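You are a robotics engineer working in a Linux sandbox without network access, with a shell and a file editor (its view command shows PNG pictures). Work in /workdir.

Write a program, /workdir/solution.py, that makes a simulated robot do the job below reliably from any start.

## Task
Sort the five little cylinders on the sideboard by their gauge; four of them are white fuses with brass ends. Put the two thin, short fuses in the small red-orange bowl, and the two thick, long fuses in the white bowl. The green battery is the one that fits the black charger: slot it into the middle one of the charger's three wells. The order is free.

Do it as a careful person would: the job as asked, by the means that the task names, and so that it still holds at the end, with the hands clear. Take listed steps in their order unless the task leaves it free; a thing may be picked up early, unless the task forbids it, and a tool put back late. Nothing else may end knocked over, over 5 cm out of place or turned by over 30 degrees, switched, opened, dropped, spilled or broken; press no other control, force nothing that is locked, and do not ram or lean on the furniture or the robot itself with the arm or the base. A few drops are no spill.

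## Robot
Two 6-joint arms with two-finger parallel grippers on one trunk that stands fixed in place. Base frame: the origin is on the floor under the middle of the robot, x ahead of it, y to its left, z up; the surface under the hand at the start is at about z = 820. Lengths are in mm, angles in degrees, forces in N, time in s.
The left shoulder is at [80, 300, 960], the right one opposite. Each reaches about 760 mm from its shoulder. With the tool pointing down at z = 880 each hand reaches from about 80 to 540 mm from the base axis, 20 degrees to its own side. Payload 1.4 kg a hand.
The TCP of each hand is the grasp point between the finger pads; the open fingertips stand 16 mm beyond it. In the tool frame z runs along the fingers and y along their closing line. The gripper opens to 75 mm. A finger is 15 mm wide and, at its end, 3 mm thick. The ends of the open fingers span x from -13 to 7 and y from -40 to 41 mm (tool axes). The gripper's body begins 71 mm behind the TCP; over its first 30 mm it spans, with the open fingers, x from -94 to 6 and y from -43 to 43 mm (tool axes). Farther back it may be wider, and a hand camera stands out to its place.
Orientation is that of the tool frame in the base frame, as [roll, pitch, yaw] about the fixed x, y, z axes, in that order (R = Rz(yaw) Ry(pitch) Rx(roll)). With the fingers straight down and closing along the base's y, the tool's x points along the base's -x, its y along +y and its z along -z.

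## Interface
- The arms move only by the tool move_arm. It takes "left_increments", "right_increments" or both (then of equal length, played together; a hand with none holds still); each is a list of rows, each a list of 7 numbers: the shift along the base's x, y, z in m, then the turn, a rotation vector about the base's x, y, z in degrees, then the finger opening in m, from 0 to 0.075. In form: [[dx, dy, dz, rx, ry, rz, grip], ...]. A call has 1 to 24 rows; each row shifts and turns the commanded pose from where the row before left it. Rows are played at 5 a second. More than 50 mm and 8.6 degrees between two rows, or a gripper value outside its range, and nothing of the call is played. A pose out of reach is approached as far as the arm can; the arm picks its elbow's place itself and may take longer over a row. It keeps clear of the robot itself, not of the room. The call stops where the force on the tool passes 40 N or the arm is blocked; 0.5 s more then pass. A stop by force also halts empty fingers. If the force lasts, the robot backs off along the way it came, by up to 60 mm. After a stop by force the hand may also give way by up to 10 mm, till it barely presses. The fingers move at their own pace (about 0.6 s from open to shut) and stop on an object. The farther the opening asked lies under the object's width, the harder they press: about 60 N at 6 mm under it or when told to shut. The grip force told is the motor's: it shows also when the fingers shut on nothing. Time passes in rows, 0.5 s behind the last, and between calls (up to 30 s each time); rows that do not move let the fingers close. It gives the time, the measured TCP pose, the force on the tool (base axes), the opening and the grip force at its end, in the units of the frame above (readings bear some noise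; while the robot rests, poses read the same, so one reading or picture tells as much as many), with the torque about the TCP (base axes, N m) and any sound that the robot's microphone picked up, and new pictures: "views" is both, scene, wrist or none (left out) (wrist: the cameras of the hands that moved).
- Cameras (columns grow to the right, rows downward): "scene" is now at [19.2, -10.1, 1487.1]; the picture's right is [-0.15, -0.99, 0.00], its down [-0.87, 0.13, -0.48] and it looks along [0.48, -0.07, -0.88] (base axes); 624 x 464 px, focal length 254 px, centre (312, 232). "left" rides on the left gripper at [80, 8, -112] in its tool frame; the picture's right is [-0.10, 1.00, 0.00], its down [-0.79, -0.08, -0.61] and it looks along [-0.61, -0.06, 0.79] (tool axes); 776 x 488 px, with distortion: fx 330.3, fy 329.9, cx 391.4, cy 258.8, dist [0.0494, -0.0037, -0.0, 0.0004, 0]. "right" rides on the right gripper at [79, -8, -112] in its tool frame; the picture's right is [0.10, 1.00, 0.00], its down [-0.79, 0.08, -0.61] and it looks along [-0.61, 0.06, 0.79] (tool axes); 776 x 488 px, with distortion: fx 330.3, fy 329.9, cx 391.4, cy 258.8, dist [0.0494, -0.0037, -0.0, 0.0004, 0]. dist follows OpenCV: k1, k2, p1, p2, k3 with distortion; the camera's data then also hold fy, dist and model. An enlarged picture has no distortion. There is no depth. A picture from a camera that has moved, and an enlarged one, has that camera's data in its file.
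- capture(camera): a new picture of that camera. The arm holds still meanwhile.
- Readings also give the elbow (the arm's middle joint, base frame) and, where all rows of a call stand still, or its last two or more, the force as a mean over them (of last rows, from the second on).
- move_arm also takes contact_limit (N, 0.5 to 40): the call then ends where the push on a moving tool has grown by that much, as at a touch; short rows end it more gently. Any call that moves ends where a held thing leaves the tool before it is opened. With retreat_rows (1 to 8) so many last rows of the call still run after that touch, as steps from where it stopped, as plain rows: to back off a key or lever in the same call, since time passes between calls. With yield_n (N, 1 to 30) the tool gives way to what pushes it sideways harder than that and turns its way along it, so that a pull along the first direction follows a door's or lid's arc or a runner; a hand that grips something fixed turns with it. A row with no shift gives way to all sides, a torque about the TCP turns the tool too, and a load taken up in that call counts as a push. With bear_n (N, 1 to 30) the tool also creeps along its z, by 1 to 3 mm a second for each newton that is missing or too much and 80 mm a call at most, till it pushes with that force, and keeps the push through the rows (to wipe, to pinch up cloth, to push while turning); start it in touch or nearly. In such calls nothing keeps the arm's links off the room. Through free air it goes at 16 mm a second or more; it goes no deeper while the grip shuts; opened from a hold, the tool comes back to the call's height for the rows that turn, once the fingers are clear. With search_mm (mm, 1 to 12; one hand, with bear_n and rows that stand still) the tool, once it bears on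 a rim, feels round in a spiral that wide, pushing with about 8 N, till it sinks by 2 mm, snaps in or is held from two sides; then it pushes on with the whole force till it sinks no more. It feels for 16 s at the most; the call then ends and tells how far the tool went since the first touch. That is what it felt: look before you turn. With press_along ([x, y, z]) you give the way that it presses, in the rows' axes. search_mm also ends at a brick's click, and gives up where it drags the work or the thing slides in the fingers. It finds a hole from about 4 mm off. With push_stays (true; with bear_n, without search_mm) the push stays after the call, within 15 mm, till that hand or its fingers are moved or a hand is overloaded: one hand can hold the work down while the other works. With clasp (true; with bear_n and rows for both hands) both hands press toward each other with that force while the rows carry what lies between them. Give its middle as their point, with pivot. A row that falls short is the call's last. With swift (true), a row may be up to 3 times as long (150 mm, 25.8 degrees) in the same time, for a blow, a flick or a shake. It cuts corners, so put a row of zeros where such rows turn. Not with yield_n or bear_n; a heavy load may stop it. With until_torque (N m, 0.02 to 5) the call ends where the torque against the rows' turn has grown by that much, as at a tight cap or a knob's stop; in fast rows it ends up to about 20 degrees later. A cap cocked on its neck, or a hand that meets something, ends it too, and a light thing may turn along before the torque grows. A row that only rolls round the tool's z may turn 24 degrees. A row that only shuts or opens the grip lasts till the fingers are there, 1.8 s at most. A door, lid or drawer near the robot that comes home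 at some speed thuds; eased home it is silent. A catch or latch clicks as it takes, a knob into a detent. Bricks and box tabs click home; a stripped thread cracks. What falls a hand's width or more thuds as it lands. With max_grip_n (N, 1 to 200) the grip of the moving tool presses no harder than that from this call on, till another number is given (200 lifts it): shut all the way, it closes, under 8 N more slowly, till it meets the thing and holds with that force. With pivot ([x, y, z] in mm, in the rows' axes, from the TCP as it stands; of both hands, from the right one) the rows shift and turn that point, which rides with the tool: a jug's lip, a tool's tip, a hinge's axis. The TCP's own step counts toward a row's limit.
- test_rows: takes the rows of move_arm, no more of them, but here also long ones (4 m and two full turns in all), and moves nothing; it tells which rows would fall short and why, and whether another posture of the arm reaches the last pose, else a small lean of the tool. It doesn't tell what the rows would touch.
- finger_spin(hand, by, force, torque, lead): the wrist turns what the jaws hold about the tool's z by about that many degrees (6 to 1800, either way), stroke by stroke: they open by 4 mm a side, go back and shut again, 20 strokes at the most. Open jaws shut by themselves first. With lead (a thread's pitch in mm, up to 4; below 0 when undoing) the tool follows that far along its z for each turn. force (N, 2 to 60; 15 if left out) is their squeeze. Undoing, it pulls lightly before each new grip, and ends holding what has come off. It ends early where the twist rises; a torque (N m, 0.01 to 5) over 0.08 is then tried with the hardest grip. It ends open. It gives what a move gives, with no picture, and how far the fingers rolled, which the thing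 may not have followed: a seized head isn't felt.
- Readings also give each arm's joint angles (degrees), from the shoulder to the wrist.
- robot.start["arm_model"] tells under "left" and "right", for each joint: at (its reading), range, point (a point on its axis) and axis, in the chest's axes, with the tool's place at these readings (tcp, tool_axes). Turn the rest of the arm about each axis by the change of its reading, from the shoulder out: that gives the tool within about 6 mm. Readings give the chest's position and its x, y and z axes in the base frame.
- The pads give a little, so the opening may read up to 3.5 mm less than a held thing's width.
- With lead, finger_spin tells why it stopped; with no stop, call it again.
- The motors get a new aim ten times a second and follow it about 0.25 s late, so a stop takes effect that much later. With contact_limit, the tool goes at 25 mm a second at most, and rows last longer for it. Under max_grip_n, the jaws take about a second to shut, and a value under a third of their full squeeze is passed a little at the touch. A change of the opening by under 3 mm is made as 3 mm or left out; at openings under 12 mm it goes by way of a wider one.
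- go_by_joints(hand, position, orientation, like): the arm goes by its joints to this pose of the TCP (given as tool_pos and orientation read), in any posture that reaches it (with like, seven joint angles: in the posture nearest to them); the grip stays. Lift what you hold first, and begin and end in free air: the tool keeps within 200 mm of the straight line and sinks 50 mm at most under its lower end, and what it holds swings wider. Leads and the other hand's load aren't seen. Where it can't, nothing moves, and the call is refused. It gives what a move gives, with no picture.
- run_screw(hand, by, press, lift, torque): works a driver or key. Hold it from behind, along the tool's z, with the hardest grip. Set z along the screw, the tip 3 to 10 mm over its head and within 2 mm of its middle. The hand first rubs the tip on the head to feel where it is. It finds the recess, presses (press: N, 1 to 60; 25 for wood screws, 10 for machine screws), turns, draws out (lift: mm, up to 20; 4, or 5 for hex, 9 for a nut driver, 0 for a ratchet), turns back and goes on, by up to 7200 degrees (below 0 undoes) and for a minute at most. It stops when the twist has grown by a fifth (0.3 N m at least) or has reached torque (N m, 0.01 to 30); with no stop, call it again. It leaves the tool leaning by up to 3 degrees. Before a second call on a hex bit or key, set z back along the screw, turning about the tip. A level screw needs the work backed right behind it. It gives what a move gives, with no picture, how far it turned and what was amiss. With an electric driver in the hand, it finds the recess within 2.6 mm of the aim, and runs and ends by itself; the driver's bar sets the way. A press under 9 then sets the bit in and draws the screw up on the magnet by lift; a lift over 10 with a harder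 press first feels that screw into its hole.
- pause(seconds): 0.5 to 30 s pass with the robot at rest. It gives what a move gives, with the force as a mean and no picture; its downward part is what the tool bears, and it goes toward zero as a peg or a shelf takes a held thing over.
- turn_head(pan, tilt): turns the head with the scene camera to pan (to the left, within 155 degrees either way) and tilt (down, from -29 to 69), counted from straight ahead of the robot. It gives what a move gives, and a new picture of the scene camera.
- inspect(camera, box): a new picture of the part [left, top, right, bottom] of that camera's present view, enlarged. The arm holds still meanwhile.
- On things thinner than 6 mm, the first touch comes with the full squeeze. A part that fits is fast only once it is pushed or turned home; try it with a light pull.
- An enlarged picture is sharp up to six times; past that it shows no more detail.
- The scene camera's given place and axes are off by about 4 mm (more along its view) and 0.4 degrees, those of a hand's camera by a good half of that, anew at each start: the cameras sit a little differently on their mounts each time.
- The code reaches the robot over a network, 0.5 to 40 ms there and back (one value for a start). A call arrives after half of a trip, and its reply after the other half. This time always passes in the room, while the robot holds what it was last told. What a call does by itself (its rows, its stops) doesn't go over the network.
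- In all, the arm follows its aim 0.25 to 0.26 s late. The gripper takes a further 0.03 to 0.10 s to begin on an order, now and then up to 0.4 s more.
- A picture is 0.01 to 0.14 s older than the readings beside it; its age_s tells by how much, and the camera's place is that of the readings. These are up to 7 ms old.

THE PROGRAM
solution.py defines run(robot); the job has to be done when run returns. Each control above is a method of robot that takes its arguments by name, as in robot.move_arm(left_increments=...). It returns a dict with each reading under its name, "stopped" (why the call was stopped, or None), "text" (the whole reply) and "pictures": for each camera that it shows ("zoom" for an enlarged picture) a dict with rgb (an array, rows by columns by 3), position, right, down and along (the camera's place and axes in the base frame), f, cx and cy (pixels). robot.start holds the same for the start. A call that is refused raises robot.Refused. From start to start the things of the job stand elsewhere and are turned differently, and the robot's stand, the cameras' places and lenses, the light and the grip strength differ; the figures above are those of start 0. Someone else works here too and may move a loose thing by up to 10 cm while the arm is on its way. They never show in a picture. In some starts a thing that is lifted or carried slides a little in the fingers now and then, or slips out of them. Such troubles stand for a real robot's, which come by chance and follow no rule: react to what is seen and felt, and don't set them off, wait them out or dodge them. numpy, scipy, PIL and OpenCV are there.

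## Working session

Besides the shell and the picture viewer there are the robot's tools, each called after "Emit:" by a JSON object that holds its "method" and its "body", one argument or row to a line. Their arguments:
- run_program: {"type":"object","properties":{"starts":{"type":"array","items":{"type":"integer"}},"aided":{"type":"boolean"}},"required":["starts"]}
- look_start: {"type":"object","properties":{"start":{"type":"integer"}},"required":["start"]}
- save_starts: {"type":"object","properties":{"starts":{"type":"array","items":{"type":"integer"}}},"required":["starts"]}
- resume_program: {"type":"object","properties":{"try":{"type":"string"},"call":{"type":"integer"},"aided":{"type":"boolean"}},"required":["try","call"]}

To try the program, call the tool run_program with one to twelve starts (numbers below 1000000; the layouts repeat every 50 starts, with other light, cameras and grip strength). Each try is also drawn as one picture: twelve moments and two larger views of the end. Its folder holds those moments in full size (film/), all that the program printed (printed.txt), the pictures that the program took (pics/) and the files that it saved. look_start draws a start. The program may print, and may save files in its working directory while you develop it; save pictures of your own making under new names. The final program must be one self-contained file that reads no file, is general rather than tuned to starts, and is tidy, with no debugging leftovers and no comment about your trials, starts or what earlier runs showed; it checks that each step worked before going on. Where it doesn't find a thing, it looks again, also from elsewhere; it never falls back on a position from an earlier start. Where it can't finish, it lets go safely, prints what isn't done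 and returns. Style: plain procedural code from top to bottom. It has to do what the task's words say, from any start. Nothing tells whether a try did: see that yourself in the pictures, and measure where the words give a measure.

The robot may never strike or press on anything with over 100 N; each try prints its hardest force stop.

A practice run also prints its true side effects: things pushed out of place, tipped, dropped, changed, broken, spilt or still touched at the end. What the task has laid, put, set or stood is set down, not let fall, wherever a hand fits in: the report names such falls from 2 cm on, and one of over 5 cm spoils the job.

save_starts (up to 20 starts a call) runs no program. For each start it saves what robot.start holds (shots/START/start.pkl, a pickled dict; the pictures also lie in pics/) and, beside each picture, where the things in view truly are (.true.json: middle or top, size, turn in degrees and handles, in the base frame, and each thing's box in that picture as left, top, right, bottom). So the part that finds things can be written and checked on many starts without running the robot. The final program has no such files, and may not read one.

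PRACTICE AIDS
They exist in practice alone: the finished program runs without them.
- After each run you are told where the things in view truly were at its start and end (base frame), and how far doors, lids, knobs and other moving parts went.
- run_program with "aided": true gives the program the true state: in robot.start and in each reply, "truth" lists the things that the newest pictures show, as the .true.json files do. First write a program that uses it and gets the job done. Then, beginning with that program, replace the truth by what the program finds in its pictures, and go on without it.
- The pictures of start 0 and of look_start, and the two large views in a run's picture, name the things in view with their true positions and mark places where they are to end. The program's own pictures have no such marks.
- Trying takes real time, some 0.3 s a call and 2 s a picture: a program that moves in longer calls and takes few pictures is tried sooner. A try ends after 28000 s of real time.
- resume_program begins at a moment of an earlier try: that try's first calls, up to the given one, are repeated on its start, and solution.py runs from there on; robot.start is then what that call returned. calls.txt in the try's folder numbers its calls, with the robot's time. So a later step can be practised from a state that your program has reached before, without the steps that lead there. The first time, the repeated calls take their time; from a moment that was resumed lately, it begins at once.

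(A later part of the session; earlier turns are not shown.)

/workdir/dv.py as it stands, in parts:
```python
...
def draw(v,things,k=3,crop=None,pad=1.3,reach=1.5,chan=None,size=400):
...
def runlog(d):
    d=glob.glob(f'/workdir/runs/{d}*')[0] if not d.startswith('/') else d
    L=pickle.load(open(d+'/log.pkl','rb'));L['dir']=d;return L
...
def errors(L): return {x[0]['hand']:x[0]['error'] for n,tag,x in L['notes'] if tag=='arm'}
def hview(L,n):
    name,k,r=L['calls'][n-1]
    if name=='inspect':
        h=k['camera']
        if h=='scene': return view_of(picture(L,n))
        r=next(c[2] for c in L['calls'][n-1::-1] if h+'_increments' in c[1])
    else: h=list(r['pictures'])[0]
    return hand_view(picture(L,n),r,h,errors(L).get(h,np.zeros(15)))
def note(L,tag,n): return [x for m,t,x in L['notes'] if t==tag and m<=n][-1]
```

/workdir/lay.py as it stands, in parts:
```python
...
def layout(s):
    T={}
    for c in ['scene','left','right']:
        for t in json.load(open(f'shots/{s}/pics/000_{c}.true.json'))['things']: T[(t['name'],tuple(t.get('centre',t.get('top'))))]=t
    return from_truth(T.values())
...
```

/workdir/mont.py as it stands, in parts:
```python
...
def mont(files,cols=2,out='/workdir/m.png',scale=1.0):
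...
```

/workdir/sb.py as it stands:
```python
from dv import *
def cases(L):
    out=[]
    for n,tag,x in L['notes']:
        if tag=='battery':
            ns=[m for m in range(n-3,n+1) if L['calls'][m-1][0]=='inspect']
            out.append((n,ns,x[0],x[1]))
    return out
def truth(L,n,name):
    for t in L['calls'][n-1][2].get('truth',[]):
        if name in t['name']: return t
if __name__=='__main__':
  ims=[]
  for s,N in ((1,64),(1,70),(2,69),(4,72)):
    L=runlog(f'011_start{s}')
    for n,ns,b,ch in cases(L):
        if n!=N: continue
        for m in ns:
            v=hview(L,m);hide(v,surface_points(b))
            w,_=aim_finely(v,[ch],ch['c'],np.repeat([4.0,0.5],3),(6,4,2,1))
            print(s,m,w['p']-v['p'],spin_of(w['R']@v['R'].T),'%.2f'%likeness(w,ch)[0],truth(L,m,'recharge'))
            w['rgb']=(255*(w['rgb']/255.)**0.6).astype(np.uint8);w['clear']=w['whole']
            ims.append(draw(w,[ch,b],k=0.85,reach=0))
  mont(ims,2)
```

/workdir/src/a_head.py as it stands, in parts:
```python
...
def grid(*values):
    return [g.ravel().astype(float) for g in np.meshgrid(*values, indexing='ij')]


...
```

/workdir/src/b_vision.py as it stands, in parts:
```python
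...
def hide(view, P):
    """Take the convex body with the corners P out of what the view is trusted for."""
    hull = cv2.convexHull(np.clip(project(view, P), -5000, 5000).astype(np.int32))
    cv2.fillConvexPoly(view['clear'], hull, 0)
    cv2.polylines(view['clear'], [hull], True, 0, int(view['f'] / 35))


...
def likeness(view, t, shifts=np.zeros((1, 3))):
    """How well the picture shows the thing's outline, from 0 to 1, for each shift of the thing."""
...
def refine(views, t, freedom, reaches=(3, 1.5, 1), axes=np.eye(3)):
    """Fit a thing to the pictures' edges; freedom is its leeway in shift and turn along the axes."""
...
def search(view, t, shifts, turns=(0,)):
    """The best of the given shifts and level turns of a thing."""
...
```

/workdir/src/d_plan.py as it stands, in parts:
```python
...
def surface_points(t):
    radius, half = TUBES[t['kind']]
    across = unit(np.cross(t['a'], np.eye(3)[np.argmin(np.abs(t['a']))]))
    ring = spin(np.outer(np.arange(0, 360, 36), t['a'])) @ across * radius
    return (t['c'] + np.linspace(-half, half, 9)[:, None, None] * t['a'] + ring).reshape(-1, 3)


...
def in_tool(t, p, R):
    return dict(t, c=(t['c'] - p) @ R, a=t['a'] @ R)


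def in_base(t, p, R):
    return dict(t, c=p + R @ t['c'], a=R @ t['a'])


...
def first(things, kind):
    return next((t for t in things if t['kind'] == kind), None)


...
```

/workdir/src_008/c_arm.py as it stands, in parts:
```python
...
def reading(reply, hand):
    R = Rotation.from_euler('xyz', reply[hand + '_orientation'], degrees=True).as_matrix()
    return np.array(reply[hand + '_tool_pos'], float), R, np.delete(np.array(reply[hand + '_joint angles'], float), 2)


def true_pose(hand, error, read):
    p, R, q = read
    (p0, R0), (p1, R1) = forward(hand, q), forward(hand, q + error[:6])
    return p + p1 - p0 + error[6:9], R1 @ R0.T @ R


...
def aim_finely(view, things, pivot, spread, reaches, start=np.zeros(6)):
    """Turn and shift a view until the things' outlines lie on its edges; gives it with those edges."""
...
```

View /workdir/m.png

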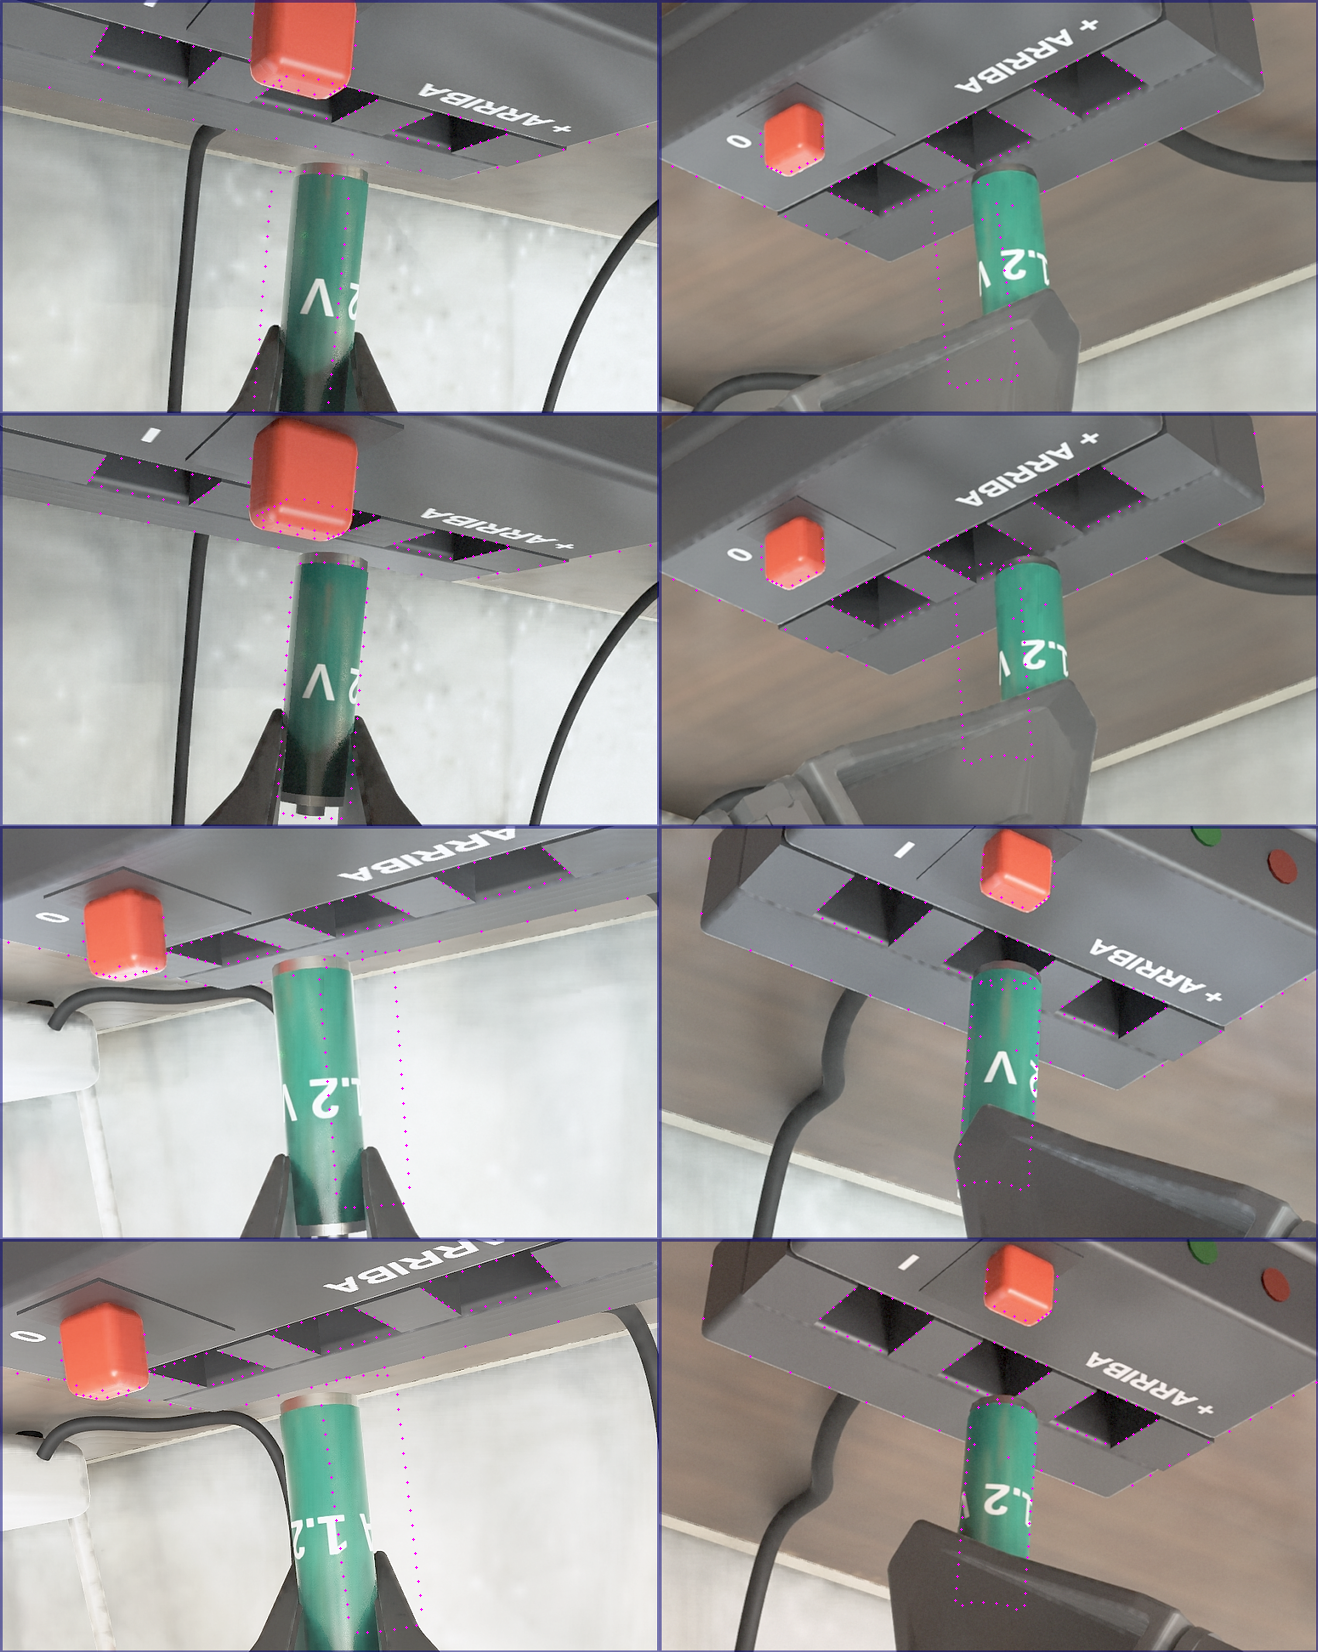

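```bash
cd /workdir && cat > q.py <<'EOF'
from sb import *
cv2.setNumThreads(1)
W={1:(700,-30),2:(650,-30),3:(700,-80),4:(600,20),5:(700,20),6:(600,20),7:(650,-80),8:(650,-30)}
E=[]
for s in map(int,sys.argv[1:]):
    L=runlog(f'011_start{s}')
    for n,ns,b0,ch in cases(L):
        k,(ih,)=[(m,x) for m,t,x in L['notes'] if t=='inhand' and m<=n][-1]
        h=L['calls'][ns[0]-1][1]['camera'];e=errors(L)[h]
        held=in_tool(ih,*true_pose(h,e,reading(L['calls'][k-1][2],h)))
        p,R=true_pose(h,e,reading(L['calls'][ns[0]-2][2],h))
        b=in_base(held,p,R);V=[];sc=[]
        for m in ns:
            v=hview(L,m);un=v['whole'] if m==ns[0] else v['clear'].copy();hide(v,surface_points(b))
            w,_=aim_finely(v,[ch],ch['c'],np.repeat([4.0,0.5],3),(6,4,2,1));sc.append(likeness(w,ch)[0])
            V.append(dict(w,clear=un))
        steps=np.arange(-12,12.1,1.5);shifts=np.column_stack(grid(steps,steps,steps))
        b=dict(b,c=b['c']+shifts[np.argmax(likeness(V[0],b,shifts)*likeness(V[1],b,shifts))])
        b=refine(V,b,(4,4,4,2,6,2),(3,2,1,0.7),R)
        T=truth(L,ns[1],'recharge');T=np.array(T['centre'])-[*W[s],856]
        d=b['c']-ch['c']-T
        print(s,n,h,'err',d,'old',b0['c']-ch['c']-T,'h %.0f'%(T[2]-25),'ch %.2f %.2f'%tuple(sc),'b %.2f %.2f'%tuple(likeness(v,b)[0] for v in V),b['a'][:2]*57,truth(L,ns[1],'recharge').get('tilt'))
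EOF
export OMP_NUM_THREADS=1; (python3 q.py 1 2 3 5 6 > l0.txt & python3 q.py 4 7 8 > l1.txt; wait); cat l0.txt l1.txt
```

```text
1 64 right err [ 1.   0.7 -0.7] old [-3.8 -6.5  1. ] h 12 ch 0.68 0.99 b 0.85 0.59 [1.3 0.4] 1
1 70 right err [ 0.8  0.5 -1.2] old [-7.4 -4.1  0.6] h 6 ch 0.36 0.99 b 0.76 0.58 [-1.6 -0.5] 1
1 102 right err [ 0.4 -0.  -0.6] old [-5.1 -3.3  0.9] h 11 ch 0.65 0.99 b 0.83 0.59 [ 0.5 -0.4] 1
1 108 right err [ 0.3  0.6 -1.2] old [-3.4 -1.5 -0.2] h 7 ch 0.49 0.99 b 0.79 0.59 [ 0.7 -0.9] 1
1 131 right err [ 0.9  0.2 -0.7] old [ 0.8  0.1 -0.7] h 15 ch 0.72 0.99 b 0.90 0.59 [ 0.8 -0.2] 2
1 137 right err [ 0.6  0.2 -1.1] old [ 0.5  0.1 -1.1] h 10 ch 0.62 0.99 b 0.84 0.60 [ 0.1 -0.5] 1
2 63 left err [10.3  5.8 -5.5] old [10.2  5.8 -5.5] h 25 ch 0.07 1.00 b 1.00 0.63 [ 0.5 -0.6] 1
2 69 left err [ 1.  -0.1 -1. ] old [ 9.1  4.7 -3.9] h 10 ch 0.82 0.90 b 0.98 0.64 [0.2 0.2] 1
2 92 left err [ 0.4 -0.2 -0.3] old [10.1  5.4 -6.3] h 29 ch 0.94 1.00 b 1.00 0.83 [-1.7 -0.2] 1
2 98 left err [ 0.2 -0.2 -0.6] old [ 8.4  4.6 -5.9] h 18 ch 0.88 1.00 b 0.98 0.63 [-1.5 -0.1] 1
2 121 left err [ 0.7 -0.6 -0.6] old [10.3  4.9 -6.6] h 29 ch 0.93 1.00 b 1.00 0.83 [-1.9 -0.6] 1
2 128 left err [ 0.3 -0.3 -0.9] old [ 9.6  5.1 -6.9] h 21 ch 0.87 1.00 b 0.99 0.62 [-2.5 -0.5] 2
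2 181 right err [ 0.  -0.3 -0.9] old [ 3.7  1.7 -2.6] h 9 ch 0.92 1.00 b 0.85 0.58 [0.3 1. ] 1
2 188 right err [ 0.8  0.6 -0.7] old [ 0.9  0.5 -0.7] h 14 ch 0.95 1.00 b 0.92 0.59 [-0.3 -0.2] 0
3 63 right err [ 0.9  0.4 -1. ] old [ 0.7  0.3 -1. ] h 23 ch 0.70 0.98 b 0.92 0.81 [ 0.  -0.8] 1
3 72 right err [-0.1  0.3 -0.4] old [ 0.1  0.2 -0.4] h 3 ch 0.62 0.69 b 0.77 0.72 [0.4 1.4] 1
5 65 left err [ 0.8  0.3 -1. ] old [ 0.8  0.3 -1. ] h 11 ch 0.66 0.98 b 0.94 0.47 [0.  0.4] 0
5 73 left err [ 0.5 -0.1 -1.2] old [ 0.5 -0.1 -1.1] h 13 ch 0.57 0.98 b 0.94 0.47 [-0.6 -0.4] 1
6 67 left err [ 0.2 -0.3 -0.9] old [ 0.2 -0.2 -0.9] h 20 ch 0.86 0.99 b 0.94 0.55 [-0.7 -0.2] 1
6 74 left err [ 1.  -0.3 -0.7] old [ 1.1 -0.3 -0.7] h 8 ch 0.65 0.99 b 0.95 0.54 [1.  0.4] 1
4 66 left err [ 0.2 -0.4 -0.3] old [ 7.7  4.4 -5.2] h 23 ch 0.88 1.00 b 1.00 0.77 [-0.6  1. ] 2
4 72 left err [-0.  -0.4 -0.4] old [ 7.4  4.5 -5.4] h 13 ch 0.80 1.00 b 1.00 0.61 [ 0.3 -0.8] 1
4 87 left err [-0.4 -0.1 -0.6] old [ 7.   4.7 -5.1] h 32 ch 0.98 1.00 b 1.00 0.87 [-2.6 -1.5] 1
4 93 left err [ 0.2  0.2 -0.9] old [ 7.7  4.9 -6. ] h 13 ch 0.75 1.00 b 1.00 0.61 [-0.8 -1.1] 1
4 110 left err [ 0.7 -0.1 -0.3] old [ 7.9  4.7 -4.7] h 29 ch 0.91 1.00 b 1.00 0.84 [-2.8 -2.2] 2
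4 116 left err [ 0.5 -0.4 -0.3] old [ 7.9  4.4 -5.3] h 13 ch 0.74 1.00 b 1.00 0.61 [-1.5 -1.9] 2
4 204 right err [ 0.9  0.3 -0.7] old [ 8.3  5.2 -2. ] h 23 ch 0.57 0.97 b 0.79 0.75 [-0.7 -0.8] 0
4 210 right err [ 1.2 -0.3 -0.6] old [ 8.9  4.9 -2.2] h 11 ch 0.65 0.98 b 0.66 0.61 [-1. -1.] 1
4 229 right err [ 1.  -0.3 -0.4] old [ 8.7  4.8 -1.6] h 29 ch 0.58 0.99 b 0.78 0.90 [-2.7 -2.3] 3
4 235 right err [ 0.6  0.2 -0.8] old [ 8.5  5.4 -1.7] h 12 ch 0.61 0.98 b 0.65 0.59 [-4.  -2.6] 4
4 257 right err [ 1.2  0.2 -0.5] old [ 9.1  5.3 -1.6] h 32 ch 0.59 0.99 b 0.79 0.90 [-3.1 -2.4] 3
4 265 right err [-0.3  0.5  5. ] old [ 7.7  6.3 -2.8] h 3 ch 0.45 0.44 b 0.48 0.38 [-2.5 -1.4] 2
4 352 left err [ 0.3 -1.1  0.2] old [ 9.8  4.1 -1. ] h 33 ch 0.91 1.00 b 0.99 0.80 [-1.6  0.6] 2
4 358 left err [ 0.8 -0.2 -1. ] old [ 8.6  5.1 -6.7] h 7 ch 0.46 0.93 b 0.95 0.51 [-0.6  1.5] 2
4 374 left err [ 0.4 -0.9 -0.4] old [ 8.8  4.8 -5.7] h 33 ch 0.97 1.00 b 1.00 0.80 [-1.4 -0.2] 1
4 383 left err [ 1.3  0.  -0.8] old [ 9.2  5.6 -6.7] h 9 ch 0.57 0.98 b 0.96 0.53 [ 1.1 -0.6] 0
4 400 left err [-0.3  0.  -0.7] old [ 8.2  5.7 -5.8] h 33 ch 0.98 1.00 b 1.00 0.83 [-0.5 -0.6] 0
4 406 left err [ 1.1  0.2 -0.9] old [ 9.1  5.6 -6.7] h 15 ch 0.74 1.00 b 0.98 0.53 [ 0.7 -0.5] 0
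4 457 right err [ 0.9 -0.1 -0.7] old [ 0.8 -0.  -0.7] h 20 ch 0.59 0.99 b 0.89 0.69 [0.8 0.6] 1
4 464 right err [ 0.8 -0.1 -0.6] old [ 0.8 -0.1 -0.6] h 2 ch 0.63 0.95 b 0.48 0.65 [0.5 0.9] 1
7 64 left err [-0.  -0.2 -1. ] old [-0.  -0.2 -1. ] h 15 ch 0.82 0.98 b 0.94 0.57 [ 0.1 -0.8] 1
7 71 left err [ 0.3 -0.  -1.1] old [ 0.3 -0.  -1.1] h 14 ch 0.77 0.98 b 0.94 0.58 [0.2 0.4] 1
8 65 right err [ 1.   0.6 -0.9] old [ 1.   0.6 -0.9] h 19 ch 0.63 0.99 b 0.91 0.52 [0.4 0.7] 1
8 71 right err [ 0.3 -0.2 -1. ] old [ 0.3 -0.2 -1. ] h 9 ch 0.39 0.99 b 0.77 0.50 [ 0.2 -0.1] 0
```

```bash
cd /workdir && grep -E "^(5[23][0-9]) " runs/011_start4/out.txt | cut -c1-220; cat > q.py <<'EOF'
from lay import *
for s in range(1,9):
    L=runlog(f'011_start{s}');T=layout(s)
    M=[x[0] for n,t,x in L['notes'] if t=='survey'][0]
    print(s,' '.join(f"{t['kind'][:4]}{(t['c']-min([u for u in T if u['kind']==t['kind']] or [t],key=lambda u:np.linalg.norm(u['c']-t['c']))['c'])[:2].round().astype(int)}" for t in sorted(M,key=lambda t:t['kind'])))
    print('    again',' '.join(f"{x[0]['kind'][:4]}{(x[1]['c']-x[0]['c']).round().astype(int)}" for n,t,x in L['notes'] if t=='again' and np.abs(x[1]['c']-x[0]['c']).max()>3.5)[:330])
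    print('    charger',' '.join('%.2f'%first(x[0],'charger')['score'] if first(x[0],'charger') else '--' for n,t,x in L['notes'] if t=='survey'))
EOF
python3 q.py
```

```text
521  sink (38) [0.81 0.27 41.1] [0.04 0.29 -0.05] lead [3.8 1.7 -5.7] F [2.4 -3.7 2.4]
522  find_again <thick [534.4 -107.4 830.0] [-0.99 -0.15 0.00] 0.80> d [10.3 -2.9 0.12]
524  centre_over [-4.3 3.5 25.1] [-0.18 -0.30 0.04]
525  sink (22) [2.5 -1.5 45.9] [-2.3 -2.3 0.14] lead [2.9 3.5 -14.0] F [-10.3 10.1 -1.3]
530  centre_over [-12.7 10.2 21.2] [1.9 2.0 -0.11]
531  sink (8) [5.8 -6.4 35.2] [-2.4 -2.3 0.09] lead [0.57 4.2 -16.6] F [-12.7 12.6 -0.70]
532  sink (0) [-3.1 2.9 0.16] [1.0 0.97 0.01] lead [3.6 1.3 -16.3] F [5.8 -7.6 6.8]
533  sink (0) [-4.3 4.1 -0.14] [1.3 0.86 -0.14] lead [7.9 -2.7 -15.6] F [5.1 -6.9 7.0]
534  sink (0) [-5.3 5.2 -0.85] [1.4 0.77 -0.14] lead [13.1 -7.7 -14.2] F [-0.20 -1.3 7.5]
535   STOP stopped in row 1 (left hand): the force on the tool passed its limit at 40 N (the readings are from after the stop); the commanded pose is now the measured one ()
535  sink (0) [7.2 -7.6 1.6] [-1.9 -2.1 0.02] lead [0.00 0.00 0.00] F [-4.7 4.1 0.10]
535 !! TROUBLE in pick the fingers do not get down to the thick fuse
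1 batt[ 2 -8] char[ 1 -8] red[ 3 -8] thic[ 4 -9] thic[  2 -10] thin[ 3 -9] thin[ 3 -8] whit[  0 -11]
    again red[-5 -5 -1] red[-5 -6 -1] whit[ 4  3 -2] thic[ 4  3 -1] red[-5 -4 -1] red[-5 -4 -1]
    charger 0.98 0.56 0.54 0.54 0.50 0.54 0.51 0.64 0.56 0.64
2 batt[-3  2] char[-8  0] red[-10   6] thic[-4  0] thic[-5  4] thin[-6  6] thin[-3  0] whit[-2 -4]
    again batt[-4  0  0] whit[-8 12 -1] thin[ 3 -5  0] red[ 6 -5 -1] thin[-4  4  0] red[ 6 -6 -1] thic[ 0 -4 -1] whit[-7 13 -2] whit[-8  7 -2] red[ 5 -5 -1] whit[-9  8 -1] red[ 5 -5 -1]
    charger 0.96 0.97 0.78 0.78 0.78 0.79 0.78 0.78 0.78 0.78
3 batt[-3  6] char[-3  5] red[-6  7] thic[-2  5] thic[0 6] thin[-1  6] thin[-3  6] whit[-1  5]
    again batt[-9 -3  0] thic[-4  0  0] whit[-7  6 -1] red[ 3 -4  0]
    charger 0.98 -- -- -- -- -- --
4 batt[-7  7] char[-7  3] red[-8  6] thic[-4  5] thic[-6  5] thin[-4  5] thin[-3  4] whit[-2  3]
    again batt[ 4 -8  0] thic[ 3 -5  0] whit[-6  5 -2] batt[ 6 -6  0] red[ 4 -4 -1] batt[ 6 -9  0] batt[ -7 -14  -1] thin[-2  9  0] red[ 3 -4 -1] thic[10 -3  0] thic[4 1 0] whit[-7  5 -2] whit[-9  3 -1] whit[-9  3 -1]
    charger 0.98 0.98 0.98 0.98 0.98 0.98 0.88 0.88 0.88 0.88 0.88 0.90 0.88 0.90
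5 batt[ 1 -2] char[ 2 -3] red[ 1 -2] thic[ 4 -3] thic[ 3 -1] thin[ 3 -2] thin[ 3 -2] whit[ 3 -1]
    again batt[-1 -4  0] thin[0 4 0] red[-10   0  -1]
    charger 0.98 0.55 0.53 0.53 0.52 0.50 0.58 0.68 0.51 0.68
6 batt[-5 -4] char[-6 -4] red[-4 -4] thic[-4 -4] thic[-4 -3] thin[-4 -4] thin[-4 -4] whit[-6 -6]
    again whit[-6  2 -1] red[ 0 -5 -1] red[-1 -5 -1] whit[-5  3 -1]
    charger 0.97 0.77 0.77 0.77 0.78 0.78 0.78
7 batt[-5  3] char[-6  3] red[-6  3] thic[-4  3] thic[-4  3] thin[-5  3] thin[-5  3] whit[-5  4]
    again thin[-2  4  0] red[ 1 -4 -1] red[ 1 -4  0]
    charger 0.99 0.79 0.79 0.79 0.79 0.79 0.79 0.79
8 batt[6 2] char[7 2] red[6 1] thic[7 2] thic[9 1] thin[7 1] thin[6 2] whit[5 3]
    again whit[-4 -1  0]
    charger 0.98 0.77 0.78 0.79 0.78 0.77 0.79 0.79 0.78 0.78 0.79
```

```bash
cd /workdir && cat > st.py <<'EOF'
import re,sys,glob,numpy as np
np.set_printoptions(precision=1,suppress=True)
for d in sorted(glob.glob(f'/workdir/runs/{sys.argv[1]}_*'),key=lambda d:int(d.split('start')[1])):
    out=[];hand=''
    lines=open(d+'/out.txt').read().split('\n');first=False
    for i,l in enumerate(lines):
        if ' choose {' in l: hand=re.search(r'hand=(\w)',l)[1]+re.search(r'pitch=(-?\d+)',l)[1]
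        if ' pick <' in l: first=True
        if '>find_in_hand' in l and first:
            first=False
            g=lambda l:np.array(re.search(r'\[(.*?)\]',l)[1].split(),float)
            e=g(lines[i+1])-g(l);out.append(f"{re.search(r'<(\w+)',l)[1][:4]}.{hand}[{e[0]:.0f} {e[1]:.0f} {e[2]:.1f}]{lines[i+1][-4:-1]}")
    print(d.split('start')[1],' '.join(out))
EOF
python3 st.py 011; cat > q.py <<'EOF'
from lay import *
L=runlog('011_start4');ims=[]
v=hview(L,522);t,r=note(L,'again',522)[:2];ims.append(draw(v,[t,r],crop=t,pad=2.2,size=400,reach=0))
for s in (1,2,4,5,8):
    L=runlog(f'011_start{s}')
    for kind in ('white','red'):
        n,(b,r)=[(n,x) for n,t,x in L['notes'] if t=='tubes_in' and x[0]['kind']==kind][-1]
        if len(r)!=2: ims.append(draw(hview(L,n),r,crop=b,pad=1.0,size=400,reach=0));print(s,n,kind,[(t['kind'],round(t['score'],2)) for t in r])
mont(ims,4)
EOF
python3 q.py
```

```text
1 batt.r60[2 2 -1.8].71 thin.r15[-0 1 -2.3].63 thin.r35[3 1 -2.1].63 thic.l15[0 0 3.7].56 thic.r30[5 2 -5.7].64 thic.l10[0 0 3.4].58
2 batt.l60[1 -0 5.8].98 batt.r50[0 -1 5.3].87 thic.l25[2 0 3.2].52 thin.r10[-0 -1 4.1].56 thin.r35[-3 -1 7.1].52 thic.l30[5 0 -2.0].46
3 batt.r60[-1 -0 3.8].62 thic.l30[-0 0 4.0].54 thin.r30[-4 -0 6.5].59
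4 batt.l60[1 -1 -2.5].99 thic.l10[5 -1 -0.5].54 batt.r60[-1 0 3.0].73 thin.r10[-0 -0 3.2].61 batt.l60[-1 -1 0.9].97 batt.r60[0 0 4.4].58 thin.r40[-2 -0 2.6].53 thic.r10[1 -0 4.1].67 thic.l15[0 -1 0.2].54
5 batt.l60[-0 -2 -3.0].94 thic.l10[-0 -2 0.7].55 thin.r25[-4 -1 6.0].63 thin.r35[1 -1 3.6].62 thic.r50[0 0 0.0]1]  thic.l10[2 -1 -2.6].61
6 batt.l60[1 -2 -1.7].92 thic.l10[6 -1 -0.8].56 thin.r10[-3 -1 3.8].52 thin.r15[-4 -1 4.8].50 thic.l40[0 0 0.0]4] 
7 batt.l60[-0 -1 0.3].95 thic.l35[-1 -1 -1.4].51 thin.r10[2 2 -2.9].63 thin.r0[0 0 0.0]0]  thic.r45[0 0 0.0]1]  thic.r15[1 2 0.9].61 thic.l10[1 -1 0.3].59
8 batt.r60[-2 -1 3.7].72 thic.l25[2 -1 -1.0].61 thin.r15[-4 -0 4.8].55 thin.r10[-3 -0 4.1].65 thic.r35[2 -1 -3.7].48 thic.l10[2 -1 -3.3].53
1 378 white [('thick', np.float64(0.61))]
1 375 red [('thin', np.float64(0.58))]
2 388 white [('thick', np.float64(0.75))]
4 648 white [('thick', np.float64(0.86))]
4 651 red [('thin', np.float64(0.64))]
5 318 white [('thick', np.float64(0.77))]
8 305 white []
```

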